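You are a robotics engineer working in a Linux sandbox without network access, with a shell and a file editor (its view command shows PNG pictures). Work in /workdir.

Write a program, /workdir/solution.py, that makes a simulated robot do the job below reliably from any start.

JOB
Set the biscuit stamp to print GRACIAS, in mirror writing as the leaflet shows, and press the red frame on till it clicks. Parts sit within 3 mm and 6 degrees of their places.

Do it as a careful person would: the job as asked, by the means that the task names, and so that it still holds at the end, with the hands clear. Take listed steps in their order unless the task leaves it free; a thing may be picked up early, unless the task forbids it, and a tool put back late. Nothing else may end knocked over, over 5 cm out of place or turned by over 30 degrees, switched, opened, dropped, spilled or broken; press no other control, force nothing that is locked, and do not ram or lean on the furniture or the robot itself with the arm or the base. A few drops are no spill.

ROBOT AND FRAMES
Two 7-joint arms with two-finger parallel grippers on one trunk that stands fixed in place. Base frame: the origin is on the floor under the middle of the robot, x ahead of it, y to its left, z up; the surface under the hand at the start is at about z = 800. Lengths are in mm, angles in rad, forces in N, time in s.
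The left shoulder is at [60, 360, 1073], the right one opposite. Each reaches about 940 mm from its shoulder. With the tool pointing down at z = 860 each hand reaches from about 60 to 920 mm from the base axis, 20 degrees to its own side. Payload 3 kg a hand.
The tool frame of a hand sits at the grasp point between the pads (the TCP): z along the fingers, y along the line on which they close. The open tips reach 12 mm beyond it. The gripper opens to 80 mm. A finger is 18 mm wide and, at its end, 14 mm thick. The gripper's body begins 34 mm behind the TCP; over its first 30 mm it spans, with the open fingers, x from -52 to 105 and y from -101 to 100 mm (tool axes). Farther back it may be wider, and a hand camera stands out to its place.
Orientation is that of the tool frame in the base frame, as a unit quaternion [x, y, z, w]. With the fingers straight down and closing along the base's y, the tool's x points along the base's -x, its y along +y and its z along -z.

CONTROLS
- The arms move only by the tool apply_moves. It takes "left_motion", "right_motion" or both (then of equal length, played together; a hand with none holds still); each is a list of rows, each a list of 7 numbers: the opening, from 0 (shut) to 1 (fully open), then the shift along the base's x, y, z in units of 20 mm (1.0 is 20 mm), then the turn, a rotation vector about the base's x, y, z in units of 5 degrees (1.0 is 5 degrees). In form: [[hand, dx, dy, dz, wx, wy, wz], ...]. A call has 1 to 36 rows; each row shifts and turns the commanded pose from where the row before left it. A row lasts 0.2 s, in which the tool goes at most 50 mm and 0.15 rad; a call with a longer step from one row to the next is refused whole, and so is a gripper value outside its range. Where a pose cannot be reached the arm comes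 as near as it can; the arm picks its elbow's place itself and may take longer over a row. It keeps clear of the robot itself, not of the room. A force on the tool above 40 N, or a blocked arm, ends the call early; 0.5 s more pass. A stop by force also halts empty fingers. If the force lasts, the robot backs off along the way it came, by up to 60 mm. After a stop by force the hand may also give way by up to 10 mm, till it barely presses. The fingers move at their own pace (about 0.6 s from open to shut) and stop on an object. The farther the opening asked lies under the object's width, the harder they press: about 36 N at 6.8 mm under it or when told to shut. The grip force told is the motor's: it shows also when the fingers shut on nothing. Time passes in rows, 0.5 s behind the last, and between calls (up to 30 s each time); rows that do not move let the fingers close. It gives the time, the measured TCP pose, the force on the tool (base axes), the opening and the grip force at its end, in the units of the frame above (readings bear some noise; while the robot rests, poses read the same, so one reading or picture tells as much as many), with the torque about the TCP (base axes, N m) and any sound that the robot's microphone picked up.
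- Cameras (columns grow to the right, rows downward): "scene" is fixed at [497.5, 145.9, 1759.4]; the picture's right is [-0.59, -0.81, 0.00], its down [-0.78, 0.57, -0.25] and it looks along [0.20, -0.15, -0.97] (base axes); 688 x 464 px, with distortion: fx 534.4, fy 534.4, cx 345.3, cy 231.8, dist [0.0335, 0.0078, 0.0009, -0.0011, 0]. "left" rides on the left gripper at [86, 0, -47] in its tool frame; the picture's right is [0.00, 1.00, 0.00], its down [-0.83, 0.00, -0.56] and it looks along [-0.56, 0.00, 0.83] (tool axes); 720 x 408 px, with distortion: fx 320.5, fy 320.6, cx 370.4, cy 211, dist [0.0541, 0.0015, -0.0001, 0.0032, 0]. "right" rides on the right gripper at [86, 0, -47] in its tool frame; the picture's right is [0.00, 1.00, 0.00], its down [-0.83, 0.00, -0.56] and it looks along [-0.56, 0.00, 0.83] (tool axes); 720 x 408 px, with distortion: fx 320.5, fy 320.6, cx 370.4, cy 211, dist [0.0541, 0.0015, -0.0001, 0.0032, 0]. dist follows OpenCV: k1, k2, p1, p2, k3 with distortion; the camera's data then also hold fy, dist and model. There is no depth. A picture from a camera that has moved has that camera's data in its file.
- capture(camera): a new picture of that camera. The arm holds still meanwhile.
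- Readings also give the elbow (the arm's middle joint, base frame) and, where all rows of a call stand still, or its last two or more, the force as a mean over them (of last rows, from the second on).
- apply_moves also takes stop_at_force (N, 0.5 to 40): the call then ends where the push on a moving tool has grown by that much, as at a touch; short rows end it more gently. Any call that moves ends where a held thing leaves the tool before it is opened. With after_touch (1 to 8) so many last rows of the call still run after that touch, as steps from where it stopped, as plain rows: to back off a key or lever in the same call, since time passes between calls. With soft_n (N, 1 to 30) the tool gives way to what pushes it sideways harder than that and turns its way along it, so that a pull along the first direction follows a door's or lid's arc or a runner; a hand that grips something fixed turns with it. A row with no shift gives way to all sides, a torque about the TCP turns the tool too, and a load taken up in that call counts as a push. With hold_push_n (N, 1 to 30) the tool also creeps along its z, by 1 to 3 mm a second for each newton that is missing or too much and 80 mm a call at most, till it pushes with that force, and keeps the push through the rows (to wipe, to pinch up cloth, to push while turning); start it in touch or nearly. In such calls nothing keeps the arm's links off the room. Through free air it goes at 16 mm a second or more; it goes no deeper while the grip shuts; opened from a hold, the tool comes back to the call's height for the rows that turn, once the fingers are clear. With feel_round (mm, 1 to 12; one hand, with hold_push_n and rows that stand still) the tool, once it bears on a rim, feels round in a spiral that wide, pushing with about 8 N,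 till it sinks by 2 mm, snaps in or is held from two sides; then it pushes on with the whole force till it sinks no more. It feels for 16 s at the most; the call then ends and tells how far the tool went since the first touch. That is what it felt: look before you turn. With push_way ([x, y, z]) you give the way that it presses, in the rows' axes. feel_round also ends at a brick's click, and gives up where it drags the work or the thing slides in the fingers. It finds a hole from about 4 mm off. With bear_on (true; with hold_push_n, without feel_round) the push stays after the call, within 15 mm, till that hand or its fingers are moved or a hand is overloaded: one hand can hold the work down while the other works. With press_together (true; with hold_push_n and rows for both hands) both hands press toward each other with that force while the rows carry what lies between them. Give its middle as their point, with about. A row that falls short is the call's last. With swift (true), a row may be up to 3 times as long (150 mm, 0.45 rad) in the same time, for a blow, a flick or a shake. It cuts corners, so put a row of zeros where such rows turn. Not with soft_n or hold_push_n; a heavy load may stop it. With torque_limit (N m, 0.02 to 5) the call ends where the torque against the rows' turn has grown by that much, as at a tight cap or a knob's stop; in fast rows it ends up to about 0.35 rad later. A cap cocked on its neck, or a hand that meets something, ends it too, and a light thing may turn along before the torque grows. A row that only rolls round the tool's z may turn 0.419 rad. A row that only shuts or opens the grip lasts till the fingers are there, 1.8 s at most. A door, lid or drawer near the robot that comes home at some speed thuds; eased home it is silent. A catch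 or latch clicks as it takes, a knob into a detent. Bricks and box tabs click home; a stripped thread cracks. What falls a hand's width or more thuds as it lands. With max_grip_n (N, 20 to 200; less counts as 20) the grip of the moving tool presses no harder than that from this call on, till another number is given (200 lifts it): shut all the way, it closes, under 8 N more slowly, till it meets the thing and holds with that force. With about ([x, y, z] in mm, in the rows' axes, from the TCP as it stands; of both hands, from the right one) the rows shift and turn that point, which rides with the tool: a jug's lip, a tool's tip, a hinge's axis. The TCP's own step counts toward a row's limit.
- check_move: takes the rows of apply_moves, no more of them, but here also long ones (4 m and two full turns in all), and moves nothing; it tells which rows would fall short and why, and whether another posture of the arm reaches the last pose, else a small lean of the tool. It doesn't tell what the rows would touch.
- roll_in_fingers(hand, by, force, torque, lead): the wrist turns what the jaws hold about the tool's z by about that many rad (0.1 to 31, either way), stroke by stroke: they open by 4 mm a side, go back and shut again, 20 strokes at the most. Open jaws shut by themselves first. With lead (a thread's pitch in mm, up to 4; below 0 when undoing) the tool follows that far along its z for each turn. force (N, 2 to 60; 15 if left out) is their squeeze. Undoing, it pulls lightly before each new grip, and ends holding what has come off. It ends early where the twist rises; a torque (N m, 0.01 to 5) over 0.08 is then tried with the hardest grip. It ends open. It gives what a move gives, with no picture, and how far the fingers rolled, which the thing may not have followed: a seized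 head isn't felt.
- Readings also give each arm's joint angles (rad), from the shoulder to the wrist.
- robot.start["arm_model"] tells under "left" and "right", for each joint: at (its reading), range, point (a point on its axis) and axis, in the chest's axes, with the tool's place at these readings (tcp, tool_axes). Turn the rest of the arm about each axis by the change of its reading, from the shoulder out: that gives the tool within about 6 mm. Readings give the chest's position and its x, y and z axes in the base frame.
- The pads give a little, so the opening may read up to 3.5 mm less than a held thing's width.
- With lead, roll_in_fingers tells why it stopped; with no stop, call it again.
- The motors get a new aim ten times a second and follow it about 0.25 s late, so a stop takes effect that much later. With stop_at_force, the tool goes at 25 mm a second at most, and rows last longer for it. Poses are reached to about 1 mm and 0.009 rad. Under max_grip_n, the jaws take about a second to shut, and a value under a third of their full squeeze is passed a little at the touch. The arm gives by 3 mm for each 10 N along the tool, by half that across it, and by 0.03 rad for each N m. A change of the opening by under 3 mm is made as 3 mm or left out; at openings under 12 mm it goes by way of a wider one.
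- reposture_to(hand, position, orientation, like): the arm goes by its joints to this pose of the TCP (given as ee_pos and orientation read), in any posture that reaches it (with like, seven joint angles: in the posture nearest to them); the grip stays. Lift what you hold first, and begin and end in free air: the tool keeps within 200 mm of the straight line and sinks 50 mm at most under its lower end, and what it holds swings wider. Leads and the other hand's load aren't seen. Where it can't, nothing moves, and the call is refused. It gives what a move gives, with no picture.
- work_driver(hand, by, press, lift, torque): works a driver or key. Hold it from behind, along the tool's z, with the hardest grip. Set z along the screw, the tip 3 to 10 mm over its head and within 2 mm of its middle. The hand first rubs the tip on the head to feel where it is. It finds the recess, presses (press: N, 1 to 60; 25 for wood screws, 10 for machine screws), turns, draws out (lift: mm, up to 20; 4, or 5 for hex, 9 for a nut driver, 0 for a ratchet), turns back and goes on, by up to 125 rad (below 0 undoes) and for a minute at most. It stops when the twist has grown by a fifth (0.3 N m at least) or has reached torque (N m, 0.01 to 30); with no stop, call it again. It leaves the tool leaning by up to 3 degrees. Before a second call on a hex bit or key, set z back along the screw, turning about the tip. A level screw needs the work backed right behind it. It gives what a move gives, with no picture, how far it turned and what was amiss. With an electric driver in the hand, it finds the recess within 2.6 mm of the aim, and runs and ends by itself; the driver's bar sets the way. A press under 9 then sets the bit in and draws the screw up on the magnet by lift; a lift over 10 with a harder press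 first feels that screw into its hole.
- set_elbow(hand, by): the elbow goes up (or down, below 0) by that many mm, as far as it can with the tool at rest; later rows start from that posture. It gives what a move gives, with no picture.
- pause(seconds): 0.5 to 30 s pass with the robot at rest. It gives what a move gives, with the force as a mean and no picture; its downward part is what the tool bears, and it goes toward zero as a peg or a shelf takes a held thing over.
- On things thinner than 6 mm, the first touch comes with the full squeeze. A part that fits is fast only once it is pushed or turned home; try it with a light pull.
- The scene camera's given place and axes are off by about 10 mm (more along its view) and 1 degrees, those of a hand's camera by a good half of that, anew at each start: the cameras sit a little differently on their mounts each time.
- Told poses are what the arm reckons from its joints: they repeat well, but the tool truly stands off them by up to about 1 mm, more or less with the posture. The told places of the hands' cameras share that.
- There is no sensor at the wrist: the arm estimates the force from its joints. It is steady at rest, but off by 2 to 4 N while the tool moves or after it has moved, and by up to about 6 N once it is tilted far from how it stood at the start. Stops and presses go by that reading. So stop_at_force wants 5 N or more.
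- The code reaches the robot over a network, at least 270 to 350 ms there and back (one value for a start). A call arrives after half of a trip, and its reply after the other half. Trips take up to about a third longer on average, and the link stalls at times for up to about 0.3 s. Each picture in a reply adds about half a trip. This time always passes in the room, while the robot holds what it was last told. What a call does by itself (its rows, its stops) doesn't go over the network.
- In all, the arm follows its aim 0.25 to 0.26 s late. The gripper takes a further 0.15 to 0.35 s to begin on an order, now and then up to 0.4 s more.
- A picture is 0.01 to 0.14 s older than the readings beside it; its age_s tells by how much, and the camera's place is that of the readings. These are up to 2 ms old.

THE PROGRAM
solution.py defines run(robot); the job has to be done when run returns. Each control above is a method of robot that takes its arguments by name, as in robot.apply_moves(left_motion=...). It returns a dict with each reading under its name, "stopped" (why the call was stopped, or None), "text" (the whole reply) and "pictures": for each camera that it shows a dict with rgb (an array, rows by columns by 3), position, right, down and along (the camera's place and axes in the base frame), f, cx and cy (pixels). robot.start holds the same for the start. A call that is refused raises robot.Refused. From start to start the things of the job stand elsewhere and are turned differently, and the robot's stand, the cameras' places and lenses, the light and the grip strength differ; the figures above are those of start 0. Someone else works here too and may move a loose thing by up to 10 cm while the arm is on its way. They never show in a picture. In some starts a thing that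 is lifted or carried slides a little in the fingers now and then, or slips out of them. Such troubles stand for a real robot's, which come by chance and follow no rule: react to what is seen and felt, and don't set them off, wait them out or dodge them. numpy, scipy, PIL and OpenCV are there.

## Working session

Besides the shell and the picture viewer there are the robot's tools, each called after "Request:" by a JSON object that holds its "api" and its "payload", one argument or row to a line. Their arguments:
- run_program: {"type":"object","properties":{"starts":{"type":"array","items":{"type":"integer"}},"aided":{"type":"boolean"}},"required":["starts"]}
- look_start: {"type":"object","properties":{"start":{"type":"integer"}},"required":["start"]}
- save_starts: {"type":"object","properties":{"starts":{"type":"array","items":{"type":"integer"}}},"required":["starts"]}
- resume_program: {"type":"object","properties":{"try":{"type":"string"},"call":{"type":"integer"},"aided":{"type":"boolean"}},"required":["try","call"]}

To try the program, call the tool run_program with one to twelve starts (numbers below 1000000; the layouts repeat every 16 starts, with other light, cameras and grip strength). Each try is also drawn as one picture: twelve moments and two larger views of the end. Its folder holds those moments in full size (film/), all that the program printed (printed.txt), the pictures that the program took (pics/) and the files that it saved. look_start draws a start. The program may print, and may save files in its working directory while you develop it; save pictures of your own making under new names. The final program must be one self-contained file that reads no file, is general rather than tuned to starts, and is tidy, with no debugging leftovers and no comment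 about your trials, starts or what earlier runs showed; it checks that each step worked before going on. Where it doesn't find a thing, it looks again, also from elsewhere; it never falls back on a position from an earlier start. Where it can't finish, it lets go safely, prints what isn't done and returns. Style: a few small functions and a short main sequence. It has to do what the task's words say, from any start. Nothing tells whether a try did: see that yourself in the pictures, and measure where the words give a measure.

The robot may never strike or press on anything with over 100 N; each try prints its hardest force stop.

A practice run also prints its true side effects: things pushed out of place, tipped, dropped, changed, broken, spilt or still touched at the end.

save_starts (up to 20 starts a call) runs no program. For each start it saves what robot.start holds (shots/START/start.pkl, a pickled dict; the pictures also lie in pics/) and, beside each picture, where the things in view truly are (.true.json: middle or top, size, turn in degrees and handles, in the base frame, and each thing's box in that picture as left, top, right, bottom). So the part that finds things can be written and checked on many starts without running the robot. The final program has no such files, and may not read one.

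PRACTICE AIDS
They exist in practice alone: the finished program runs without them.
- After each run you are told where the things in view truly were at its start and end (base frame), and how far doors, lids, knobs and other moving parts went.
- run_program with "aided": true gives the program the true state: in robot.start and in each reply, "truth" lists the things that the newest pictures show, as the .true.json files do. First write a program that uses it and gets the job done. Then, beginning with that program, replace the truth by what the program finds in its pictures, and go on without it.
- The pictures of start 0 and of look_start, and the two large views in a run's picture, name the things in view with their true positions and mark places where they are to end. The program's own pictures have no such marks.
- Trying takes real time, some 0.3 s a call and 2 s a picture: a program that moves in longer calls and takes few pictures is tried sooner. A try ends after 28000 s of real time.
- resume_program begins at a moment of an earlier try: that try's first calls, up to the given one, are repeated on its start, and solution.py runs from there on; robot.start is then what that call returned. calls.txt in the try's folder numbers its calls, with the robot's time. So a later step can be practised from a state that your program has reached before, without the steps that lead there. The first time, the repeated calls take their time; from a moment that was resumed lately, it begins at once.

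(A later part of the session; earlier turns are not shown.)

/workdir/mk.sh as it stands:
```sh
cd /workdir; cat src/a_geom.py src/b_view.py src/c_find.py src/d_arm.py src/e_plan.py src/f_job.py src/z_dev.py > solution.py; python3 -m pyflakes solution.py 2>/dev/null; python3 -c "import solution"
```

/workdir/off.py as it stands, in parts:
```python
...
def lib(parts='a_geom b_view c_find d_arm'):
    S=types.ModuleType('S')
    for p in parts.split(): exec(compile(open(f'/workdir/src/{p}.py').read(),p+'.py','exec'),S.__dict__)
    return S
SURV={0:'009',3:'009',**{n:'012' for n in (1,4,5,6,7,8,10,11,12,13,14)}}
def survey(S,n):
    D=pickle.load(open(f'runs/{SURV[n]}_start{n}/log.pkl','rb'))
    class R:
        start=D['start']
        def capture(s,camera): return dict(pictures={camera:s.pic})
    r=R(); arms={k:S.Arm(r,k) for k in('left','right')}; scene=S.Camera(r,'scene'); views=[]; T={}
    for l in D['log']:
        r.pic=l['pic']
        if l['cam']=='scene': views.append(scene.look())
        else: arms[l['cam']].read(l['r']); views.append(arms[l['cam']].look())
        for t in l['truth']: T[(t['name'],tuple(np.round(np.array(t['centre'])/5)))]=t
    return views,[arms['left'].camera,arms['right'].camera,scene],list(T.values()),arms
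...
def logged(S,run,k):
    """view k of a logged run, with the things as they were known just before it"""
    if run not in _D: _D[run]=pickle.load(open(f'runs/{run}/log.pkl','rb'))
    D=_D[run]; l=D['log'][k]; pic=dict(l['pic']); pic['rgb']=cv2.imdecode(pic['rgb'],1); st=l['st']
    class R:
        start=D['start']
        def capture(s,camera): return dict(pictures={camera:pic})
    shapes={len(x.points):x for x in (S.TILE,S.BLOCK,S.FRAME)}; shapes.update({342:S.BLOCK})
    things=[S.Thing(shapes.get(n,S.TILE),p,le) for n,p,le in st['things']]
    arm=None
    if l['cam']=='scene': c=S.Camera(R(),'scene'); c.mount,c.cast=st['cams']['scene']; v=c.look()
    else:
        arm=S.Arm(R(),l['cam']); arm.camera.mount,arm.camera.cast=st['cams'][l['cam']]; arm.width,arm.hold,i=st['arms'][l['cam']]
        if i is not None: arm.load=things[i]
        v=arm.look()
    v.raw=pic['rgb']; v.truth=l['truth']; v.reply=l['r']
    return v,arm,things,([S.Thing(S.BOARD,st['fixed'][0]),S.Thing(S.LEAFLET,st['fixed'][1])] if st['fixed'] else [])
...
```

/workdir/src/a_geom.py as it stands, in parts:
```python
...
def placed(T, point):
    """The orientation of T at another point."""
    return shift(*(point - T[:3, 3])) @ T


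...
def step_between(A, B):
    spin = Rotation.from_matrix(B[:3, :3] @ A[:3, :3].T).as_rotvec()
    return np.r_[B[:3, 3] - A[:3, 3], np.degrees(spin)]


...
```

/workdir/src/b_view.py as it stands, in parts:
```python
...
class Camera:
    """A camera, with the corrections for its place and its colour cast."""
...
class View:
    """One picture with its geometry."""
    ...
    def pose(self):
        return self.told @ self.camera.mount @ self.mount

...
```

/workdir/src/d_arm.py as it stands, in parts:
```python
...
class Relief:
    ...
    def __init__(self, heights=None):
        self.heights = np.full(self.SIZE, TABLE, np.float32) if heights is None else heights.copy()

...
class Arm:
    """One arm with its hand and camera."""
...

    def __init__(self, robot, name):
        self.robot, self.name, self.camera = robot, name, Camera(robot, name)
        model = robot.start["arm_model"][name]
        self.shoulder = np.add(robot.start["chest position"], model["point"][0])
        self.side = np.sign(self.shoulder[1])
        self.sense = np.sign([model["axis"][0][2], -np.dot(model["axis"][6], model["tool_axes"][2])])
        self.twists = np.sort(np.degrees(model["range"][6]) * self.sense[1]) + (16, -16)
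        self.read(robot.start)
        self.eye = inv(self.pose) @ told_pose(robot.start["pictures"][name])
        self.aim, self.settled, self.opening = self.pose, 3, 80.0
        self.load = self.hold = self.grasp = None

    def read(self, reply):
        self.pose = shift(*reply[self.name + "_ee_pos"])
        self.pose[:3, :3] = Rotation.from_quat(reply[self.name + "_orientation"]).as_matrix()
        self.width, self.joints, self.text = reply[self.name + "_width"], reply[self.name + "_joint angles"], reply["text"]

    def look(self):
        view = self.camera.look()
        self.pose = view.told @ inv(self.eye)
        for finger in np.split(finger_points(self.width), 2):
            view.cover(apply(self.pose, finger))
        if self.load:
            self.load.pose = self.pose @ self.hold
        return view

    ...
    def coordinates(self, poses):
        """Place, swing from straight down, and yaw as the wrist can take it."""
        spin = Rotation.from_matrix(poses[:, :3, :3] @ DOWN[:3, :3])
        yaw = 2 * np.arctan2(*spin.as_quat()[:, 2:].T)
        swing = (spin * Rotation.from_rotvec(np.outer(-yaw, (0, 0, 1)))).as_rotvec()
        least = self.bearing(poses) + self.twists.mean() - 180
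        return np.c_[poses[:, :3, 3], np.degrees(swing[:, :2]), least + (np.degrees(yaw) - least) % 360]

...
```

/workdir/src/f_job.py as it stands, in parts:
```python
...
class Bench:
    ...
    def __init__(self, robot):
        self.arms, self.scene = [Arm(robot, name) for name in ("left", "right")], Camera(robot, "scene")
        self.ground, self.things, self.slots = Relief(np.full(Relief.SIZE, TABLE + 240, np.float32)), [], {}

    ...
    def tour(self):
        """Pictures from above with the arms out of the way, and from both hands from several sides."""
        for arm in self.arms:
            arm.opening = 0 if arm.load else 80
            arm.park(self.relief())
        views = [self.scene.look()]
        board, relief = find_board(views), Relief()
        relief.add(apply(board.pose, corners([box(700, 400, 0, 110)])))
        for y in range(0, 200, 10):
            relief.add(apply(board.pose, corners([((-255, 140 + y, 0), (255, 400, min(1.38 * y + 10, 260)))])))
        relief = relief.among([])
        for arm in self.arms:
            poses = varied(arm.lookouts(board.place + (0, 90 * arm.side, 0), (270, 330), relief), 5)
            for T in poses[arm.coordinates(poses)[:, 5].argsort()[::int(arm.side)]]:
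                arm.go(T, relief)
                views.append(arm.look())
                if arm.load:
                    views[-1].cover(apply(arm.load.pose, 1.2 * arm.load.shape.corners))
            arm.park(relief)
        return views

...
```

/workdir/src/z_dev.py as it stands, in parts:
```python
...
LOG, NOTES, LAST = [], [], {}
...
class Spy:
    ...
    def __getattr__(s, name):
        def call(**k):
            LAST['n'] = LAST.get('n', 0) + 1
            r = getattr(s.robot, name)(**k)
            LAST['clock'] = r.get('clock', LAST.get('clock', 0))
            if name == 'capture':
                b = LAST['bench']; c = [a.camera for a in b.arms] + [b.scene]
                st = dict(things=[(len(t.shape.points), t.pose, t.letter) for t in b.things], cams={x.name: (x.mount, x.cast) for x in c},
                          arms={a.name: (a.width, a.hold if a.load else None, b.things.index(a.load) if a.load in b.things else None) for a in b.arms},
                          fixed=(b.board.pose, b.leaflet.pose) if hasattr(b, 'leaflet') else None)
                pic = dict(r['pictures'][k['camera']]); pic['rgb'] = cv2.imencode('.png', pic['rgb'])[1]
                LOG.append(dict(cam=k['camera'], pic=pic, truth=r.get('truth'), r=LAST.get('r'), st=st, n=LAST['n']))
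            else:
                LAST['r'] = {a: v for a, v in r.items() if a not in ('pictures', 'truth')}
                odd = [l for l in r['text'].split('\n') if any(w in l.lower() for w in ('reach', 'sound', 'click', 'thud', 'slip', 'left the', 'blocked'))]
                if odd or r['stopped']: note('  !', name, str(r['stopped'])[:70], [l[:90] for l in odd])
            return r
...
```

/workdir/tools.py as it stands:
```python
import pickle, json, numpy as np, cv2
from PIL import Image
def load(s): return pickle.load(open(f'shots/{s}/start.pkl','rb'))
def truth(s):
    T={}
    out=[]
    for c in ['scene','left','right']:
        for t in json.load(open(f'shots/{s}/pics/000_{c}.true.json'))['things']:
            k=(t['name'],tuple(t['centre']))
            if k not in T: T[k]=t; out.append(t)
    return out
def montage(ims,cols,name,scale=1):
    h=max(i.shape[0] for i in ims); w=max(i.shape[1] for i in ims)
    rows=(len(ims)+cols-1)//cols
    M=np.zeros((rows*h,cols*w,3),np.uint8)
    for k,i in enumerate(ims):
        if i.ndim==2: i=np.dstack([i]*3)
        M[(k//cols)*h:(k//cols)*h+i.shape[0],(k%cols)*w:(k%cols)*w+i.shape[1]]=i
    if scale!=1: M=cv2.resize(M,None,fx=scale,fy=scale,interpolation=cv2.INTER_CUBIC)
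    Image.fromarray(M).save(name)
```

```bash
cd /workdir && cat > t7.py <<'E'
from off import *
S=lib('a_geom b_view c_find d_arm e_plan')
for run in ('013_start0','013_start1'):
    D=pickle.load(open(f'runs/{run}/log.pkl','rb'))
    for cam in ('left','right'):
      first=True
      for k,l in enumerate(D['log'][:24]):
        if l['cam']!=cam: continue
        v,arm,things,fx=logged(S,run,k)
        if first: print('start eye',arm.eye[:3,3], D['start']['pictures'][cam]['position'], D['start'][cam+'_ee_pos'],D['start'][cam+'_orientation']); first=False
        arm.read(l['r'])
        E=S.inv(arm.pose)@v.told
        print(run,k,l['cam'],E[:3,3],S.step_between(arm.eye,E)[3:], 'yaw %.0f'%arm.coordinates(arm.pose[None])[0,5], l['pic']['position'],l['r'][cam+'_ee_pos'],l['r'][cam+'_orientation'])
print(D['log'][3]['pic'].keys()); print(D['log'][3]['r']['text'])
E
python3 t7.py
```

```text
start eye [ 86.4   0.3 -46.9] [ 496.   274.5 1122.4] [582.4, 274.2, 1075.5] [0.0, 1.0, 0.0, 0.0]
013_start0 1 left [ 84.82  -0.38 -47.42] [-0.09  0.1  -0.12] yaw -225 [ 694.1  -60.  1121.5] [659.9, -3.9, 1049.9] [0.902, -0.373, 0.209, -0.055]
013_start0 2 left [ 86.39  -0.6  -47.2 ] [-0.13  0.01  0.09] yaw -135 [ 824.4  184.9 1006.2] [758.9, 118.5, 974.7] [0.92, 0.382, -0.081, 0.032]
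013_start0 3 left [ 86.56   0.01 -46.86] [-0.1   0.    0.11] yaw -45 [ 600.1   54.8 1065.8] [657.5, 19.6, 994.0] [0.373, 0.902, 0.185, -0.111]
013_start0 4 left [ 86.32   0.48 -46.97] [-0.01  0.03  0.04] yaw -0 [ 462.5  119.  1040.1] [555.5, 108.3, 1010.2] [0.001, 0.988, -0.129, 0.086]
013_start0 5 left [ 86.01   0.56 -47.44] [0.07 0.09 0.08] yaw 45 [ 691.5   52.6 1082.2] [723.4, 84.1, 994.8] [-0.365, 0.884, -0.109, -0.271]
start eye [ 84.1  -0.3 -47.8] [ 553.1 -242.1 1192.1] [637.2, -241.8, 1144.3] [0.0, 1.0, 0.0, 0.0]
013_start0 6 right [ 87.75   0.74 -47.81] [-0.12 -0.06  0.22] yaw 180 [ 826.7 -129.  1047.9] [743.6, -128.4, 992.4] [0.999, 0.002, 0.045, -0.002]
013_start0 7 right [ 86.73  -1.6  -47.4 ] [-0.01 -0.01  0.05] yaw 90 [ 692.2 -130.5 1083.5] [690.9, -85.3, 995.6] [-0.675, 0.677, -0.208, -0.207]
013_start0 8 right [ 85.03  -1.17 -47.59] [-0.05 -0.03  0.16] yaw 60 [ 635.5 -361.2 1039.9] [671.2, -275.7, 1009.7] [-0.496, 0.854, 0.156, 0.011]
013_start0 9 right [ 83.9   -0.23 -47.49] [ 0.09 -0.09  0.05] yaw -0 [ 504.  -128.2 1005.2] [594.8, -127.9, 972.8] [0.001, 0.996, 0.003, 0.086]
013_start0 10 right [ 85.82   1.61 -47.3 ] [-0.03 -0.2   0.02] yaw -90 [ 694.1 -126.4 1082.7] [692.2, -170.9, 995.4] [0.677, 0.675, 0.207, -0.208]
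013_start0 11 right [ 86.98  -0.59 -48.64] [-0.05  0.06  0.17] yaw 142 [ 759.1 -327.2  905.8] [684.7, -269.8, 872.6] [0.941, -0.328, -0.083, -0.02]
013_start0 12 right [ 86.37  -1.99 -48.22] [-0.05  0.09  0.06] yaw 91 [ 771.3 -179.   946.9] [767.4, -85.6, 914.5] [0.712, -0.697, -0.062, -0.062]
013_start0 13 right [ 86.03  -1.74 -47.96] [ 0.02 -0.09  0.08] yaw 90 [ 771.3 -183.   916.2] [768.8, -89.7, 884.7] [0.705, -0.703, -0.069, -0.06]
013_start0 14 right [ 86.06  -1.75 -47.75] [-0.13 -0.1   0.06] yaw 90 [ 772.  -182.9  910.4] [769.6, -89.6, 879.1] [0.705, -0.703, -0.068, -0.061]
013_start0 15 right [ 85.82  -1.76 -47.89] [0.04 0.01 0.1 ] yaw 90 [ 770.6 -182.6  915.4] [767.8, -89.3, 884.6] [0.705, -0.703, -0.074, -0.06]
013_start0 16 right [ 86.17  -1.94 -47.85] [-0.11 -0.02  0.06] yaw 90 [ 771.2 -184.   909.9] [769.6, -90.3, 879.3] [-0.702, 0.706, 0.069, 0.066]
013_start0 17 right [ 86.08  -1.69 -48.07] [-0.02  0.08  0.05] yaw 90 [ 769.5 -183.6  915.3] [768.1, -89.9, 884.6] [-0.702, 0.706, 0.07, 0.066]
013_start0 18 right [ 85.8   -1.36 -47.73] [-0.01  0.01  0.07] yaw 90 [ 770.  -183.6  910.6] [768.7, -90.5, 879.4] [-0.702, 0.706, 0.069, 0.061]
013_start0 19 right [ 86.1   -1.69 -47.98] [-0.07  0.07  0.04] yaw 90 [ 769.9 -184.1  914.9] [768.5, -90.4, 884.3] [-0.702, 0.706, 0.07, 0.066]
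013_start0 20 right [ 85.79  -1.38 -47.95] [-0.08 -0.08  0.04] yaw 90 [ 769.  -182.7  909.1] [767.9, -89.4, 878.2] [-0.702, 0.706, 0.069, 0.065]
013_start0 21 right [ 85.53  -1.54 -48.27] [-0.04  0.06  0.05] yaw 89 [ 769.4 -183.1  915.5] [768.9, -89.9, 884.5] [-0.699, 0.709, 0.07, 0.066]
013_start0 22 right [ 85.98  -1.76 -47.87] [-0.05 -0.01  0.07] yaw 90 [ 770.3 -183.   910.3] [768.6, -89.7, 879.0] [-0.702, 0.706, 0.069, 0.061]
013_start0 23 right [ 85.87  -1.64 -47.73] [-0.01 -0.01  0.08] yaw 89 [ 769.1 -183.7  916.1] [768.2, -90.4, 885.3] [-0.7, 0.708, 0.069, 0.064]
start eye [ 86.09  -0.09 -47.03] [ 482.8  303.7 1133.2] [568.8, 303.7, 1086.0] [0.0, 1.0, -0.001, -0.001]
013_start1 1 left [ 85.12  -0.26 -47.54] [-0.03  0.19  0.  ] yaw -180 [ 791.7  146.4 1005.7] [699.5, 146.3, 974.0] [0.996, 0.0, -0.089, -0.002]
013_start1 2 left [ 85.67   0.14 -47.68] [0.   0.02 0.1 ] yaw -90 [ 540.3  213.1 1065.5] [556.3, 148.5, 993.5] [0.69, 0.691, 0.214, -0.029]
013_start1 3 left [ 86.31  -0.54 -47.11] [0.01 0.14 0.09] yaw -45 [ 487.8  354.8 1039.5] [546.9, 282.2, 1009.4] [0.378, 0.913, -0.153, 0.031]
013_start1 4 left [ 85.99   0.96 -47.09] [ 0.12  0.08 -0.  ] yaw -0 [ 602.9  146.2 1081.9] [647.9, 145.1, 994.8] [0.001, 0.956, 0.0, -0.292]
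013_start1 5 left [ 85.92   0.68 -47.35] [0.   0.1  0.08] yaw 90 [ 526.1   63.8 1122. ] [542.6, 128.8, 1050.4] [0.691, -0.69, 0.214, 0.029]
013_start1 11 left [ 86.27  -0.36 -46.69] [ 0.03 -0.06  0.09] yaw -72 [571.  214.1 945.2] [596.0, 141.8, 883.8] [0.583, 0.808, 0.057, -0.07]
013_start1 12 left [ 85.91   0.36 -46.82] [0.03 0.06 0.07] yaw 90 [529.5  61.4 975.4] [529.9, 137.9, 914.4] [-0.704, 0.705, -0.061, -0.062]
013_start1 13 left [ 85.82   0.5  -47.32] [0.08 0.11 0.02] yaw 90 [530.4  60.6 945.5] [530.1, 137.7, 885.0] [-0.704, 0.705, -0.051, -0.063]
013_start1 14 left [ 85.76   0.3  -46.93] [0.08 0.1  0.02] yaw 90 [530.7  60.6 937.7] [530.2, 137.7, 877.6] [-0.704, 0.705, -0.051, -0.063]
013_start1 15 left [ 85.74   0.52 -46.91] [0.02 0.02 0.02] yaw 90 [529.1  59.7 946.1] [528.9, 136.7, 885.9] [-0.704, 0.705, -0.052, -0.063]
013_start1 16 left [ 85.75   0.41 -47.02] [0.08 0.1  0.01] yaw 90 [529.6  60.3 929.7] [529.4, 137.3, 869.4] [-0.704, 0.706, -0.052, -0.063]
013_start1 17 left [ 85.74   0.3  -46.93] [ 0.01  0.03 -0.02] yaw 90 [529.3  60.3 974.1] [529.0, 137.3, 913.9] [-0.704, 0.706, -0.052, -0.063]
start eye [ 84.5   1.  -47.5] [ 517.2 -152.7 1138.8] [601.7, -153.7, 1091.3] [0.0, 1.0, 0.0, 0.0]
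013_start1 6 right [ 86.52  -0.9  -47.5 ] [ 0.04 -0.02  0.08] yaw 165 [ 788.   -81.  1005.1] [697.5, -58.0, 973.1] [0.988, -0.128, -0.085, -0.012]
013_start1 7 right [ 85.17  -0.74 -48.58] [-0.1   0.1  -0.05] yaw 75 [ 605.8  -35.3 1083.3] [616.2, 7.1, 995.5] [-0.582, 0.759, -0.176, -0.232]
013_start1 8 right [ 83.91   0.27 -47.26] [ 0.08  0.13 -0.17] yaw 45 [ 489.2 -242.6 1039.5] [546.5, -171.5, 1008.9] [-0.376, 0.913, 0.155, 0.03]
013_start1 9 right [ 85.06   0.83 -47.51] [-0.08 -0.07 -0.06] yaw -15 [ 421.5   15.  1005. ] [510.2, -9.4, 972.9] [0.129, 0.988, -0.011, 0.086]
013_start1 10 right [ 86.88   0.54 -47.12] [-0.11  0.1  -0.08] yaw -105 [ 604.7  -30.8 1083.2] [592.4, -74.9, 995.6] [0.759, 0.582, 0.232, -0.177]
013_start1 18 right [ 86.65  -1.21 -47.82] [-0.13  0.02 -0.06] yaw 174 [542.4  17.  929.3] [455.1, 25.2, 883.4] [0.998, -0.054, -0.011, 0.0]
013_start1 19 right [ 84.98  -0.84 -47.74] [ 0.02  0.15 -0.03] yaw 91 [530.9  25.8 961.4] [529.1, 110.9, 913.9] [0.711, -0.703, -0.001, -0.001]
013_start1 20 right [ 84.51  -1.16 -48.08] [ 0.03  0.1  -0.03] yaw 90 [533.1  24.  930.1] [531.3, 109.7, 884.2] [0.708, -0.706, -0.012, -0.006]
013_start1 21 right [ 84.38  -0.72 -47.84] [ 0.03  0.13 -0.04] yaw 91 [534.4  24.4 922. ] [532.0, 110.4, 877.2] [0.711, -0.703, -0.018, -0.007]
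013_start1 22 right [ 84.5   -1.03 -47.68] [ 0.03  0.05 -0.04] yaw 90 [532.6  23.8 927.6] [531.0, 109.8, 882.7] [0.708, -0.706, -0.014, -0.009]
013_start1 23 right [ 84.67  -0.76 -47.66] [0.04 0.05 0.01] yaw 91 [534.5  23.6 921.4] [532.0, 110.2, 877.4] [0.711, -0.702, -0.02, -0.01]
dict_keys(['position', 'right', 'down', 'along', 'f', 'cx', 'cy', 'fy', 'dist', 'model', 'age_s', 'rgb'])
clock: 20.6
left_ee_pos: [546.9, 282.2, 1009.4]
left_orientation: [0.378, 0.913, -0.153, 0.031]
left_force: [0.1, -3.7, 0.0]
left_moment: [0.26, -0.11, -0.25]
left_width: 80.0
left_grip_force: 0.0
left_joint angles: [0.286, -0.063, -0.216, 2.313, 0.365, 0.962, -0.935]
left_elbow: [122.9, 360.0, 1393.1]
right_ee_pos: [620.3, -479.8, 1130.0]
right_orientation: [-0.706, 0.708, -0.001, 0.001]
right_force: [0.0, -2.0, 1.3]
right_moment: [0.23, -0.01, 0.16]
right_width: 80.0
right_grip_force: 0.2
right_joint angles: [-0.03, 0.038, -0.185, 1.869, 0.009, 1.232, -1.785]
right_elbow: [152.8, -378.1, 1386.0]
left joints allow a turn about the tool's z of: [2.618, -2.967]
chest position: [0.0, -0.0, 1073.1]
chest axes: [[1.0, 0.0, 0.0], [0.0, 1.0, 0.0], [0.0, 0.0, 1.0]]
```

```bash
cd /workdir && cat > t7.py <<'E'
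from off import *
from scipy.spatial.transform import Rotation as Rot
for run in ['013_start0','013_start1']+['%s_start%d'%(v,k) for k,v in SURV.items()]:
    D=pickle.load(open(f'runs/{run}/log.pkl','rb'))
    for cam in ('left','right'):
      A=[];b=[]
      for k,l in enumerate(D['log']):
        if l['cam']!=cam or l['r']['stopped']: continue
        R=Rot.from_quat(l['r'][cam+'_orientation']).as_matrix(); p=np.array(l['r'][cam+'_ee_pos'])
        A.append(np.c_[R,np.eye(3)]); b.append(l['pic']['position']-p)
      A=np.concatenate(A); b=np.concatenate(b)
      x=np.linalg.lstsq(A,b,rcond=None)[0]; r=(b-A@x).reshape(-1,3)
      off=b.reshape(-1,3)-(A[:,:3]@(86,0,-47)).reshape(-1,3)
      print(run,cam,len(r),x,'res',r.std(0),'| nominal eye',off.mean(0),off.std(0))
E
python3 t7.py
```

```text
013_start0 left 10 [ 85.81   0.12 -47.31  -0.35   0.42  -0.23] res [0.21 0.33 0.28] | nominal eye [-0.33  0.47  0.02] [0.33 0.35 0.29]
013_start0 right 25 [ 85.69   0.03 -46.86   1.66  -0.47   0.98] res [0.17 0.19 0.3 ] | nominal eye [ 1.65 -0.25  0.85] [0.19 0.26 0.32]
013_start1 left 16 [ 85.77   0.05 -47.2   -0.43   0.03  -0.08] res [0.19 0.29 0.25] | nominal eye [-0.41  0.09  0.06] [0.25 0.34 0.27]
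013_start1 right 25 [ 85.67  -0.02 -46.87   0.99   0.9    0.85] res [0.19 0.25 0.23] | nominal eye [0.99 1.09 0.71] [0.21 0.35 0.23]
009_start0 left 5 [ 85.89  -0.39 -47.68  -0.06   0.44  -0.74] res [0.17 0.31 0.19] | nominal eye [-0.09  0.44 -0.14] [0.43 0.45 0.19]
009_start0 right 5 [ 85.44  -0.15 -46.86   1.53  -0.35   0.82] res [0.08 0.15 0.18] | nominal eye [ 1.64 -0.32  0.58] [0.41 0.22 0.36]
009_start3 left 5 [ 85.45   0.04 -46.81  -0.56  -0.12   0.39] res [0.25 0.23 0.15] | nominal eye [-0.46 -0.14  0.12] [0.28 0.49 0.28]
009_start3 right 5 [ 85.62  -0.14 -47.     0.55   1.55   0.76] res [0.1  0.21 0.17] | nominal eye [0.62 1.53 0.68] [0.24 0.38 0.17]
012_start1 left 5 [ 85.58   0.02 -47.11  -0.41  -0.04   0.05] res [0.25 0.21 0.13] | nominal eye [-0.35 -0.09  0.08] [0.47 0.15 0.25]
012_start1 right 5 [ 85.62   0.01 -46.85   0.99   0.82   0.86] res [0.22 0.23 0.25] | nominal eye [1.04 0.88 0.68] [0.43 0.24 0.22]
012_start4 left 5 [ 87.59   0.02 -45.77  -0.17   0.74  -0.14] res [0.13 0.22 0.25] | nominal eye [-0.34  0.91 -0.82] [1.35 1.14 0.75]
012_start4 right 5 [ 85.75   0.05 -47.04   1.81  -1.     0.86] res [0.27 0.48 0.21] | nominal eye [ 1.84 -0.97  0.86] [0.27 0.54 0.23]
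012_start5 left 5 [ 85.87   0.14 -47.12  -0.51   0.34  -0.05] res [0.12 0.16 0.27] | nominal eye [-0.49  0.37  0.03] [0.24 0.21 0.23]
012_start5 right 5 [ 85.71   0.01 -46.98   1.36   0.14   0.85] res [0.25 0.09 0.18] | nominal eye [1.32 0.13 0.75] [0.35 0.16 0.17]
012_start6 left 5 [ 86.    -0.12 -47.87  -0.29   0.79  -1.07] res [0.12 0.25 0.12] | nominal eye [-0.25  0.83 -0.27] [0.19 0.4  0.13]
012_start6 right 5 [ 85.83  -0.08 -47.46   1.62  -0.3    0.37] res [0.13 0.11 0.34] | nominal eye [ 1.66 -0.31  0.77] [0.25 0.21 0.35]
012_start7 left 5 [ 85.77   0.05 -47.1    0.27   0.33   0.07] res [0.12 0.24 0.22] | nominal eye [0.31 0.33 0.11] [0.21 0.29 0.24]
012_start7 right 5 [ 85.55  -0.08 -47.05  -0.11  -1.49   0.62] res [0.18 0.14 0.25] | nominal eye [-0.18 -1.43  0.59] [0.34 0.4  0.21]
012_start8 left 5 [ 86.27   0.01 -46.97  -0.48   0.59  -0.05] res [0.46 0.24 0.09] | nominal eye [-0.53  0.59 -0.03] [0.56 0.14 0.15]
012_start8 right 5 [ 85.63  -0.29 -46.77   1.37  -0.46   0.75] res [0.39 0.23 0.24] | nominal eye [ 1.34 -0.44  0.47] [0.56 0.36 0.09]
012_start10 left 5 [ 85.62   0.02 -46.67   0.71   0.31   0.36] res [0.2  0.26 0.22] | nominal eye [ 0.79  0.28 -0.01] [0.26 0.42 0.15]
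012_start10 right 5 [ 85.75   0.1  -47.1   -1.44  -1.44   0.71] res [0.15 0.29 0.15] | nominal eye [-1.48 -1.46  0.72] [0.23 0.32 0.21]
012_start11 left 5 [ 85.66  -0.02 -46.9    0.27  -0.32   0.11] res [0.09 0.1  0.24] | nominal eye [ 0.31 -0.38 -0.04] [0.19 0.21 0.31]
012_start11 right 5 [ 85.88  -0.01 -47.14  -1.19   0.36   0.58] res [0.12 0.1  0.14] | nominal eye [-1.17  0.37  0.69] [0.13 0.13 0.19]
012_start12 left 5 [ 85.72   0.14 -47.73   0.34  -0.42  -0.63] res [0.11 0.09 0.18] | nominal eye [ 0.44 -0.4  -0.02] [0.3  0.38 0.26]
012_start12 right 5 [ 85.87  -0.07 -47.39  -1.7    0.45   0.32] res [0.25 0.05 0.15] | nominal eye [-1.65  0.43  0.67] [0.27 0.2  0.18]
012_start13 left 5 [ 85.76   0.01 -47.06  -0.55   0.32  -0.08] res [0.14 0.18 0.61] | nominal eye [-0.5   0.3  -0.08] [0.2  0.23 0.62]
012_start13 right 5 [ 85.72  -0.01 -47.18   1.53   0.68   0.78] res [0.26 0.11 0.22] | nominal eye [1.57 0.72 0.91] [0.24 0.28 0.29]
012_start14 left 5 [ 85.72  -0.02 -46.65   0.47   0.65   0.46] res [0.27 0.23 0.32] | nominal eye [0.55 0.64 0.09] [0.32 0.33 0.3 ]
012_start14 right 5 [ 85.52   0.07 -47.18  -0.49  -2.06   0.89] res [0.19 0.26 0.28] | nominal eye [-0.48 -1.97  1.  ] [0.36 0.43 0.34]
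```

```bash
cd /workdir && cat > t7.py <<'E'
from off import *
from scipy.spatial.transform import Rotation as Rot
for run in ['013_start0','013_start1']:
    D=pickle.load(open(f'runs/{run}/log.pkl','rb'))
    for k,l in enumerate(D['log'][:34]):
        cam=l['cam']
        if cam=='scene' or l['st']['arms'][cam][1] is None: continue
        R=Rot.from_quat(l['r'][cam+'_orientation']).as_matrix(); p=np.array(l['r'][cam+'_ee_pos'])
        t=min(l['truth'],key=lambda t:np.linalg.norm(np.array(t['centre'])-p))
        pc=l['pic']['position']-R@(85.7,0,-47.05)
        print(run,k,cam,t['name'],t['centre'],'reply',R.T@(t['centre']-p),'cam',R.T@(t['centre']-pc))
print(t, l['pic']['right'])
E
python3 t7.py
```

```text
013_start0 12 right letter g tile [768.0, -82.0, 898.0] reply [-0.65 -0.65 16.87] cam [-1.32  1.34 18.04]
013_start0 13 right letter g tile [769.0, -85.0, 869.0] reply [-1.77 -0.41 16.29] cam [-2.09  1.32 17.2 ]
013_start0 14 right letter g tile [769.0, -85.0, 863.0] reply [-1.6   0.43 16.67] cam [-1.96  2.18 17.38]
013_start0 15 right letter g tile [768.0, -85.0, 868.0] reply [-1.09 -0.54 17.11] cam [-1.21  1.22 17.95]
013_start0 16 right letter g tile [770.0, -86.0, 863.0] reply [-1.13 -0.46 16.82] cam [-1.59  1.49 17.62]
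013_start0 17 right letter g tile [768.0, -86.0, 868.0] reply [-0.65  0.02 17.04] cam [-1.03  1.7  18.06]
013_start0 18 right letter g tile [769.0, -86.0, 863.0] reply [-1.42 -0.47 16.94] cam [-1.53  0.89 17.63]
013_start0 19 right letter g tile [769.0, -86.0, 868.0] reply [-1.2  -0.58 16.84] cam [-1.6   1.11 17.76]
013_start0 20 right letter g tile [768.0, -85.0, 862.0] reply [-1.27 -0.18 16.74] cam [-1.35  1.21 17.64]
013_start0 21 right letter g tile [769.0, -85.0, 868.0] reply [-1.65 -0.15 17.13] cam [-1.48  1.4  18.35]
013_start0 22 right letter g tile [768.0, -85.0, 863.0] reply [-1.69  0.43 16.6 ] cam [-1.97  2.19 17.42]
013_start0 23 right letter g tile [768.0, -86.0, 869.0] reply [-1.27  0.11 16.84] cam [-1.44  1.75 17.52]
013_start0 24 right letter g tile [768.0, -84.0, 861.0] reply [-1.33  0.31 17.05] cam [-2.1   2.28 17.74]
013_start0 31 right letter g tile [758.0, -109.0, 976.0] reply [-1.19 -0.37 16.46] cam [-2.91 -1.06 17.24]
013_start0 32 right letter g tile [705.0, -76.0, 981.0] reply [-1.21  0.28 16.94] cam [-2.11  2.09 17.25]
013_start0 33 right letter g tile [693.0, -210.0, 952.0] reply [-0.86  0.73 17.31] cam [-0.23  2.29 18.41]
013_start1 12 left letter g tile [530.0, 135.0, 899.0] reply [ 0.19 -0.12 15.67] cam [-0.03 -0.49 15.44]
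013_start1 13 left letter g tile [530.0, 135.0, 869.0] reply [ 0.09 -0.18 16.23] cam [-0.03 -0.68 16.49]
013_start1 14 left letter g tile [530.0, 135.0, 862.0] reply [ 0.16 -0.07 15.83] cam [ 0.1  -0.37 15.71]
013_start1 15 left letter g tile [529.0, 134.0, 870.0] reply [ 0.09 -0.35 16.12] cam [ 0.04 -0.87 15.99]
013_start1 16 left letter g tile [529.0, 135.0, 854.0] reply [-0.23  0.16 15.57] cam [-0.28 -0.25 15.55]
013_start1 19 right letter r tile [529.0, 113.0, 899.0] reply [-2.06  0.08 14.91] cam [-1.34  0.91 15.6 ]
013_start1 20 right letter r tile [532.0, 112.0, 870.0] reply [-1.94 -0.83 14.25] cam [-0.74  0.33 15.28]
013_start1 21 right letter r tile [532.0, 113.0, 863.0] reply [-2.1  -0.25 14.28] cam [-0.77  0.47 15.07]
013_start1 22 right letter r tile [531.0, 112.0, 868.0] reply [-1.72 -0.11 14.76] cam [-0.52  0.92 15.4 ]
013_start1 23 right letter r tile [532.0, 113.0, 863.0] reply [-2.18 -0.24 14.5 ] cam [-1.16  0.52 15.11]
013_start1 24 right letter r tile [532.0, 112.0, 869.0] reply [-1.68 -0.34 15.16] cam [-0.73  0.74 15.84]
013_start1 25 right letter r tile [532.0, 113.0, 863.0] reply [-2.24 -0.23 14.18] cam [-1.64  0.71 14.84]
013_start1 26 right letter r tile [531.0, 112.0, 870.0] reply [-1.69 -0.51 14.68] cam [-1.15  0.84 14.88]
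013_start1 27 right letter r tile [532.0, 113.0, 863.0] reply [-1.91  0.05 14.48] cam [-1.17  1.03 15.08]
013_start1 28 right letter r tile [532.0, 112.0, 869.0] reply [-2.39 -0.42 14.91] cam [-1.43  0.63 15.39]
013_start1 29 right letter r tile [532.0, 113.0, 863.0] reply [-2.04 -0.03 14.28] cam [-1.23  0.81 14.93]
013_start1 30 right letter r tile [531.0, 112.0, 869.0] reply [-1.89 -0.4  14.89] cam [-1.02  0.58 15.37]
013_start1 31 right letter r tile [532.0, 112.0, 863.0] reply [-1.76 -0.32 14.57] cam [-1.09  0.6  15.1 ]
{'name': 'letter r tile', 'centre': [532.0, 112.0, 863.0], 'size': [18.0, 26.0, 24.0], 'yaw': 90.0, 'tilt': 0, 'foot_top_z': [851.0, 875.0]} [-0. -1. -0.]
```

```bash
cd /workdir && cat start0/pics/000_right.json; echo; ls runs runs/013_start0 | head -50; sed -n 1,12p runs/013_start0/calls.txt | cut -c1-200; cat runs/013_start0/pics/$(ls runs/013_start0/pics | grep right.json | sed -n 8p); cat t3.py; cat fake.py | head -60
```

```text
{"position": [553.1, -242.1, 1192.1], "right": [-0.0001, 1.0, -0.0008], "down": [0.8275, 0.0006, 0.5614], "along": [0.5614, -0.0005, -0.8275], "f": 320.5, "cx": 370.4, "cy": 211.0, "fy": 320.6, "dist": [0.0541, 0.0015, -0.0001, 0.0032, 0], "model": "radial", "age_s": 0.047}
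runs:
002_start0
003_start0
004_start0
005_start0
006_start0
007_start0
007_start2
007_start3
008_start0
009_start0
009_start1
009_start10
009_start13
009_start3
009_start4
009_start7
009_start8
010_start4
011_start4
012_start1
012_start10
012_start11
012_start12
012_start13
012_start14
012_start4
012_start5
012_start6
012_start7
012_start8
013_start0
013_start1

runs/013_start0:
calls.txt
film
film.png
log.pkl
notes.txt
pics
printed.txt
solution.py
1 3.6 s apply_moves
2 7.3 s apply_moves
3 7.7 s capture
4 13.9 s apply_moves
5 14.3 s capture
6 19.0 s apply_moves
7 19.4 s capture
8 24.4 s apply_moves
9 24.8 s capture
10 28.5 s apply_moves
11 30.2 s reposture_to
12 30.6 s capture
{"position": [771.3, -179.0, 946.9], "right": [-0.9998, -0.0203, -0.0015], "down": [-0.0157, 0.7177, 0.6962], "along": [-0.013, 0.696, -0.7179], "f": 320.5, "cx": 370.4, "cy": 211.0, "fy": 320.6, "dist": [0.0541, 0.0015, -0.0001, 0.0032, 0], "model": "radial", "age_s": 0.03}from off import *
from multiprocessing import Pool
S=lib(); cv2.setNumThreads(0)
def yaw(T): return np.degrees(np.arctan2(T[1,0],T[0,0]))
def one(n):
    V,C,T,A=survey(S,n); t0=time.time()
    b=S.calibrate(V,C); lf=S.find_leaflet(V,b); bl,q=S.find_block(V,b,lf,[]); fr,qf=S.find_frame(V,b,lf,[bl])
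    tt=[t for t in T if 'tile' in t['name']]; tr={t['name']:t for t in T}
    res=[S.find_tile(P,V,b,[bl,fr,lf,b]) for P in S.tile_spots(V,b,lf,[bl,fr])]; tiles=[t for q,t in res if t]
    def err():
        E=[]
        for th in tiles:
            c=S.apply(th.pose,(0,0,11.7)); E.append(min((c-t['centre'] for t in tt),key=np.linalg.norm))
        return 'mean%s sd%s'%(np.mean(E,0).round(1),np.std(E,0).round(1))
    e0=err(); m0=[c.mount for c in C]
    things=[b,bl,fr,*tiles]
    qq=S.fit(things,V,(5,4,3,3,2,2,1.5),things+[lf],cameras=C+V)
    res2=[S.find_tile(P,V,b,things+[lf]) for P in S.tile_spots(V,b,lf,things[1:])]; tiles+=[t for q,t in res2 if t]
    pickle.dump(([(c.mount,c.cast) for c in C]+[v.mount for v in V],b.pose,lf.pose,bl.pose,fr.pose,[(t.pose,t.letter) for t in tiles]),open('things/%d.pkl'%n,'wb'))
    return '%d %.0fs bl%.2f fr%.2f min%.2f %s | %s -> %s q%.2f dm %s bz %.1f'%(n,time.time()-t0,q,qf,min(q for q,t in res if t),''.join(sorted(t.letter or '?' for t in tiles)),e0,err(),qq,[np.abs(S.step_between(a,c.mount)[:3]).max().round(1).item() for a,c in zip(m0,C)],b.place[2])
for r in Pool(2).map(one,list(SURV),1): print(r)
# kinematic stand-in for dry runs
import numpy as np, pickle
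from scipy.spatial.transform import Rotation as Rot
class Fake:
    class Refused(Exception): pass
    def __init__(s,n):
        s.start=pickle.load(open(f'shots/{n}/start.pkl','rb')); s.r={k:v for k,v in s.start.items() if k not in('pictures','arm_model')}; s.t=0
    def apply_moves(s,**k):
        for h in('left','right'):
            if h+'_motion' in k:
                p=np.array(s.r[h+'_ee_pos'],float); R=Rot.from_quat(s.r[h+'_orientation'])
                for r in k[h+'_motion']:
                    assert np.linalg.norm(r[1:4])*20<=50 and np.radians(np.linalg.norm(r[4:])*5)<=.15,r
                    p+=np.array(r[1:4])*20; R=Rot.from_rotvec(np.radians(np.array(r[4:])*5))*R; s.t+=.2
                s.t+=.8; s.r=dict(s.r); s.r[h+'_ee_pos']=list(p); s.r[h+'_orientation']=list(R.as_quat()); s.r['clock']=round(s.t,1); s.r['text']=''
        return s.r
    def capture(s,camera):
        pic=dict(s.start['pictures'][camera])
        if camera!='scene':
            D=Rot.from_quat(s.r[camera+'_orientation'])*Rot.from_quat(s.start[camera+'_orientation']).inv()
            pic['position']=s.r[camera+'_ee_pos']+D.apply(np.subtract(pic['position'],s.start[camera+'_ee_pos']))
            for k in('right','down','along'): pic[k]=D.apply(pic[k])
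        return dict(pictures={camera:pic})
```

```bash
cd /workdir
python3 - <<'E'
import re
p='src/d_arm.py'; s=open(p).read()
s=s.replace('''        view = self.camera.look()
        self.pose = view.told @ inv(self.eye)
''','''        """A picture from the hand. Its camera's axes are told more finely than the tool's, its place less well."""
        reply = self.robot.capture(camera=self.name)
        self.read(reply)
        view = View(self.camera, reply["pictures"][self.name])
        self.pose = placed(view.told @ inv(self.eye), self.pose[:3, 3])
        view.told = self.pose @ self.eye
''')
s=s.replace("self.robot, self.name, self.camera = robot, name, Camera(robot, name)","self.robot, self.name, self.camera = robot, name, Camera(name)")
open(p,'w').write(s)
p='src/b_view.py'; s=open(p).read()
s=s.replace('''    def __init__(self, robot, name):
        self.robot, self.name, self.mount, self.cast = robot, name, np.eye(4), 0.0

    def look(self):
        return View(self, self.robot.capture(camera=self.name)["pictures"][self.name])
''','''    def __init__(self, name):
        self.name, self.mount, self.cast = name, np.eye(4), 0.0
''')
open(p,'w').write(s)
p='src/f_job.py'; s=open(p).read()
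s=s.replace('''self.arms, self.scene = [Arm(robot, name) for name in ("left", "right")], Camera(robot, "scene")''','''self.robot, self.arms, self.scene = robot, [Arm(robot, name) for name in ("left", "right")], Camera("scene")''')
s=s.replace("views = [self.scene.look()]",'''views = [View(self.scene, self.robot.capture(camera="scene")["pictures"]["scene"])]''')
open(p,'w').write(s)
p='src/z_dev.py'; s=open(p).read()
s=s.replace("r=LAST.get('r'), st=st,","r={a: v for a, v in r.items() if a not in ('pictures', 'truth')}, r0=LAST.get('r'), st=st,")
open(p,'w').write(s)
p='off.py'; s=open(p).read()
s=s.replace("def capture(s,camera): return dict(pictures={camera:s.pic})","def capture(s,camera): return dict(s.r,pictures={camera:s.pic})")
s=s.replace("scene=S.Camera(r,'scene')","scene=S.Camera('scene')").replace("r.pic=l['pic']","r.pic=l['pic']; r.r=l['r']").replace("views.append(scene.look())","views.append(S.View(scene,r.pic))")
s=s.replace("def capture(s,camera): return dict(pictures={camera:pic})","def capture(s,camera): return dict(l['r'],pictures={camera:pic})")
s=s.replace("c=S.Camera(R(),'scene'); c.mount,c.cast=st['cams']['scene']; v=c.look()","c=S.Camera('scene'); c.mount,c.cast=st['cams']['scene']; v=S.View(c,pic)")
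open(p,'w').write(s)
E
sh mk.sh; export OMP_NUM_THREADS=1 OPENBLAS_NUM_THREADS=1; time python3 t3.py
```

```text
0 9s bl0.90 fr0.80 min0.94 AACEGIPRSU | mean[ 0.1 -0.6  0.4] sd[0.2 0.4 0.1] -> mean[ 0.3 -0.4  0.2] sd[0.2 0.2 0.3] q0.90 dm [0.5, 0.7, 5.7] bz 812.2
3 11s bl0.86 fr0.75 min0.78 ?AACEGIPSU | mean[ 0.1 -0.7  0.1] sd[0.4 0.2 0.2] -> mean[ 0.1 -0.7 -0.4] sd[0.3 0.1 0.1] q0.84 dm [1.0, 0.4, 4.8] bz 811.6
1 30s bl0.91 fr0.78 min0.90 AACEGIPRSU | mean[-0.3 -0.  -0.6] sd[0.2 0.1 0.1] -> mean[-0.2  0.1 -0.6] sd[0.1 0.2 0.2] q0.86 dm [0.4, 0.6, 3.7] bz 811.5
4 17s bl0.83 fr0.82 min0.76 AACEGIPRSU | mean[-0.6  0.5 -0.3] sd[0.5 0.5 0.6] -> mean[-0.6  0.4  0.1] sd[0.4 0.4 0.5] q0.87 dm [0.9, 1.8, 5.2] bz 812.4
5 26s bl0.91 fr0.80 min0.86 ?AACEGPRSU | mean[-0.2  0.4 -0.2] sd[0.5 0.3 0.3] -> mean[-0.2  0.4 -0.3] sd[0.3 0.3 0.1] q0.89 dm [1.0, 0.5, 5.3] bz 812.0
6 16s bl0.89 fr0.77 min0.81 ?AACEGIPRU | mean[-0.5 -0.2 -0.2] sd[0.4 0.3 0.2] -> mean[-0.4  0.  -0.1] sd[0.1 0.4 0.1] q0.90 dm [0.8, 0.9, 6.6] bz 812.0
7 20s bl0.91 fr0.80 min0.82 ?ACEGIPRSU | mean[-0.  -0.4 -0.4] sd[0.3 0.2 0.2] -> mean[ 0.1 -0.5 -0.6] sd[0.2 0.3 0.1] q0.89 dm [0.2, 1.6, 7.0] bz 811.5
8 42s bl0.93 fr0.81 min0.85 ??ACEGPRSU | mean[-0.4  0.2 -0.5] sd[0.1 0.2 0.2] -> mean[-0.3  0.3 -0.6] sd[0.1 0.3 0.3] q0.89 dm [0.8, 0.8, 4.7] bz 811.7
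10 18s bl0.77 fr0.84 min0.89 AACEGIPRSU | mean[0.2 0.1 0.1] sd[0.4 0.3 0.3] -> mean[ 0.2  0.1 -0.2] sd[0.1 0.2 0.2] q0.83 dm [0.9, 0.4, 4.1] bz 811.8
11 12s bl0.86 fr0.88 min0.81 ?AACEIPRSU | mean[-0.4  0.4 -0.3] sd[0.1 0.2 0.1] -> mean[-0.3  0.3 -0.2] sd[0.2 0.2 0.2] q0.86 dm [0.6, 0.7, 5.7] bz 811.9
12 9s bl0.87 fr0.85 min0.90 AACEGIPRSU | mean[-0.1 -0.1  0.1] sd[0.1 0.1 0.3] -> mean[ 0.  -0.2  0.9] sd[0.2 0.2 0.3] q0.88 dm [1.1, 1.2, 3.8] bz 813.0
13 23s bl0.74 fr0.80 min0.76 ?ACEGIPRSU | mean[-0.5 -0.3 -0.4] sd[0.6 0.3 0.3] -> mean[-0.6 -0.3 -0.4] sd[0.2 0.2 0.4] q0.84 dm [1.2, 1.4, 6.3] bz 812.2
14 9s bl0.74 fr0.79 min0.87 AACEGIPRSU | mean[-0.1  0.   0.3] sd[0.2 0.1 0.4] -> mean[-0.1  0.   0.8] sd[0.2 0.1 0.2] q0.84 dm [1.3, 1.1, 4.7] bz 812.7
real	2m7.530s
user	3m55.924s
sys	0m2.906s
```

Request:
{"api": "run_program", "payload": {
  "starts": [0,1],
  "aided": true
}}

```text
start 0: the program ran to its end; ended at 15 s after 5 calls; force stops 0; side effects: none; picture: runs/014_start0/film.png
truly, at the start (base frame, mm): stamp block middle [766.0, -18.0, 831.0], turned -89.0 degrees; letter g tile middle [681.0, -268.0, 812.0], turned -39.0 degrees; letter r tile middle [674.0, 102.0, 824.0], turned 56.0 degrees; letter a tile middle [700.0, -296.0, 812.0], turned -95.0 degrees; letter c tile middle [811.0, 113.0, 824.0], turned -89.0 degrees; letter i tile middle [792.0, -190.0, 824.0], turned -89.0 degrees; letter a tile middle [592.0, 28.0, 824.0], turned 69.0 degrees; letter s tile middle [648.0, -125.0, 824.0], turned -7.0 degrees; stamp frame middle [533.0, 171.0, 816.0], turned 37.0 degrees; letter u tile middle [678.0, 171.0, 824.0], turned -87.0 degrees; wooden biscuit press middle [615.0, 455.0, 843.0], turned 90.0 degrees; letter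 p tile middle [689.0, -209.0, 824.0], turned 93.0 degrees; letter e tile middle [764.0, 117.0, 824.0], turned -91.0 degrees; dough ball middle [747.0, -305.0, 820.0]; dough ball middle [753.0, -382.0, 820.0]; white thread middle [664.0, -408.0, 801.0]
truly, at the end (base frame, mm): stamp block middle [766.0, -18.0, 831.0], turned -89.0 degrees; letter g tile middle [681.0, -268.0, 812.0], turned -39.0 degrees; letter r tile middle [674.0, 102.0, 824.0], turned 56.0 degrees; letter a tile middle [700.0, -296.0, 812.0], turned -95.0 degrees; letter c tile middle [811.0, 113.0, 824.0], turned -89.0 degrees; letter i tile middle [792.0, -190.0, 824.0], turned -89.0 degrees; letter a tile middle [592.0, 28.0, 824.0], turned 69.0 degrees; letter s tile middle [648.0, -125.0, 824.0], turned -7.0 degrees; stamp frame middle [533.0, 171.0, 816.0], turned 37.0 degrees; small green board middle [706.0, -19.0, 806.0], turned -89.0 degrees; letter e tile middle [764.0, 117.0, 824.0], turned -91.0 degrees; letter u tile middle [678.0, 171.0, 824.0], turned -87.0 degrees; letter p tile middle [689.0, -209.0, 824.0], turned 93.0 degrees; dough ball middle [734.0, -515.0, 818.0]; white thread middle [664.0, -408.0, 801.0]; stamp leaflet middle [969.0, -3.0, 933.0], turned -91.0 degrees
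~~~^^^^^^^^^^^^
  File "solution.py", line 1140, in run
    bench.survey()
    ~~~~~~~~~~~~^^
  File "solution.py", line 942, in survey
    views, cameras = self.tour(), [self.scene] + [arm.camera for arm in self.arms]
                     ~~~~~~~~~^^
  File "solution.py", line 934, in tour
    views.append(arm.look())
                 ~~~~~~~~^^
  File "solution.py", line 608, in look
    self.read(reply)
    ~~~~~~~~~^^^^^^^
  File "solution.py", line 601, in read
    self.pose = shift(*reply[self.name + "_ee_pos"])
                       ~~~~~^^^^^^^^^^^^^^^^^^^^^^^
KeyError: 'left_ee_pos'

start 1: the program ran to its end; ended at 12 s after 5 calls; force stops 0; side effects: none; picture: runs/014_start1/film.png
truly, at the start (base frame, mm): stamp block middle [530.0, 70.0, 831.0], turned 90.0 degrees; letter g tile middle [596.0, 144.0, 824.0], turned -72.0 degrees; letter r tile middle [455.0, 25.0, 824.0], turned 174.0 degrees; letter a tile middle [456.0, 241.0, 824.0], turned -69.0 degrees; letter c tile middle [659.0, -109.0, 824.0], turned 139.0 degrees; letter i tile middle [630.0, 330.0, 812.0], turned 10.0 degrees; letter a tile middle [662.0, 17.0, 824.0], turned 103.0 degrees; letter s tile middle [478.0, 307.0, 812.0], turned -177.0 degrees; stamp frame middle [768.0, 139.0, 818.0], turned 131.0 degrees; letter p tile middle [610.0, 260.0, 824.0], turned -88.0 degrees; letter u tile middle [615.0, -120.0, 824.0], turned 93.0 degrees; dough ball middle [553.0, 355.0, 820.0]; letter e tile middle [530.0, -65.0, 824.0], turned 89.0 degrees; dough ball middle [547.0, 433.0, 820.0]; dough ball middle [478.0, 443.0, 817.0]; white thread middle [636.0, 458.0, 801.0]
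truly, at the end (base frame, mm): stamp block middle [530.0, 70.0, 831.0], turned 90.0 degrees; letter g tile middle [596.0, 144.0, 824.0], turned -72.0 degrees; letter r tile middle [455.0, 25.0, 824.0], turned 174.0 degrees; letter a tile middle [456.0, 241.0, 824.0], turned -69.0 degrees; letter c tile middle [659.0, -109.0, 824.0], turned 139.0 degrees; letter i tile middle [630.0, 330.0, 812.0], turned 10.0 degrees; letter a tile middle [662.0, 17.0, 824.0], turned 103.0 degrees; letter s tile middle [478.0, 307.0, 812.0], turned -177.0 degrees; stamp frame middle [768.0, 139.0, 818.0], turned 131.0 degrees; letter p tile middle [610.0, 260.0, 824.0], turned -88.0 degrees; small green board middle [590.0, 70.0, 806.0], turned 90.0 degrees; dough ball middle [553.0, 355.0, 820.0]; letter e tile middle [530.0, -65.0, 824.0], turned 89.0 degrees; letter u tile middle [615.0, -120.0, 824.0], turned 93.0 degrees; wooden biscuit press middle [685.0, -405.0, 843.0], turned -90.0 degrees; dough ball middle [547.0, 433.0, 820.0]
~~~^^^^^^^^^^^^
  File "solution.py", line 1140, in run
    bench.survey()
    ~~~~~~~~~~~~^^
  File "solution.py", line 942, in survey
    views, cameras = self.tour(), [self.scene] + [arm.camera for arm in self.arms]
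                     ~~~~~~~~~^^
  File "solution.py", line 934, in tour
    views.append(arm.look())
                 ~~~~~~~~^^
  File "solution.py", line 608, in look
    self.read(reply)
    ~~~~~~~~~^^^^^^^
  File "solution.py", line 601, in read
    self.pose = shift(*reply[self.name + "_ee_pos"])
                       ~~~~~^^^^^^^^^^^^^^^^^^^^^^^
KeyError: 'left_ee_pos'
```

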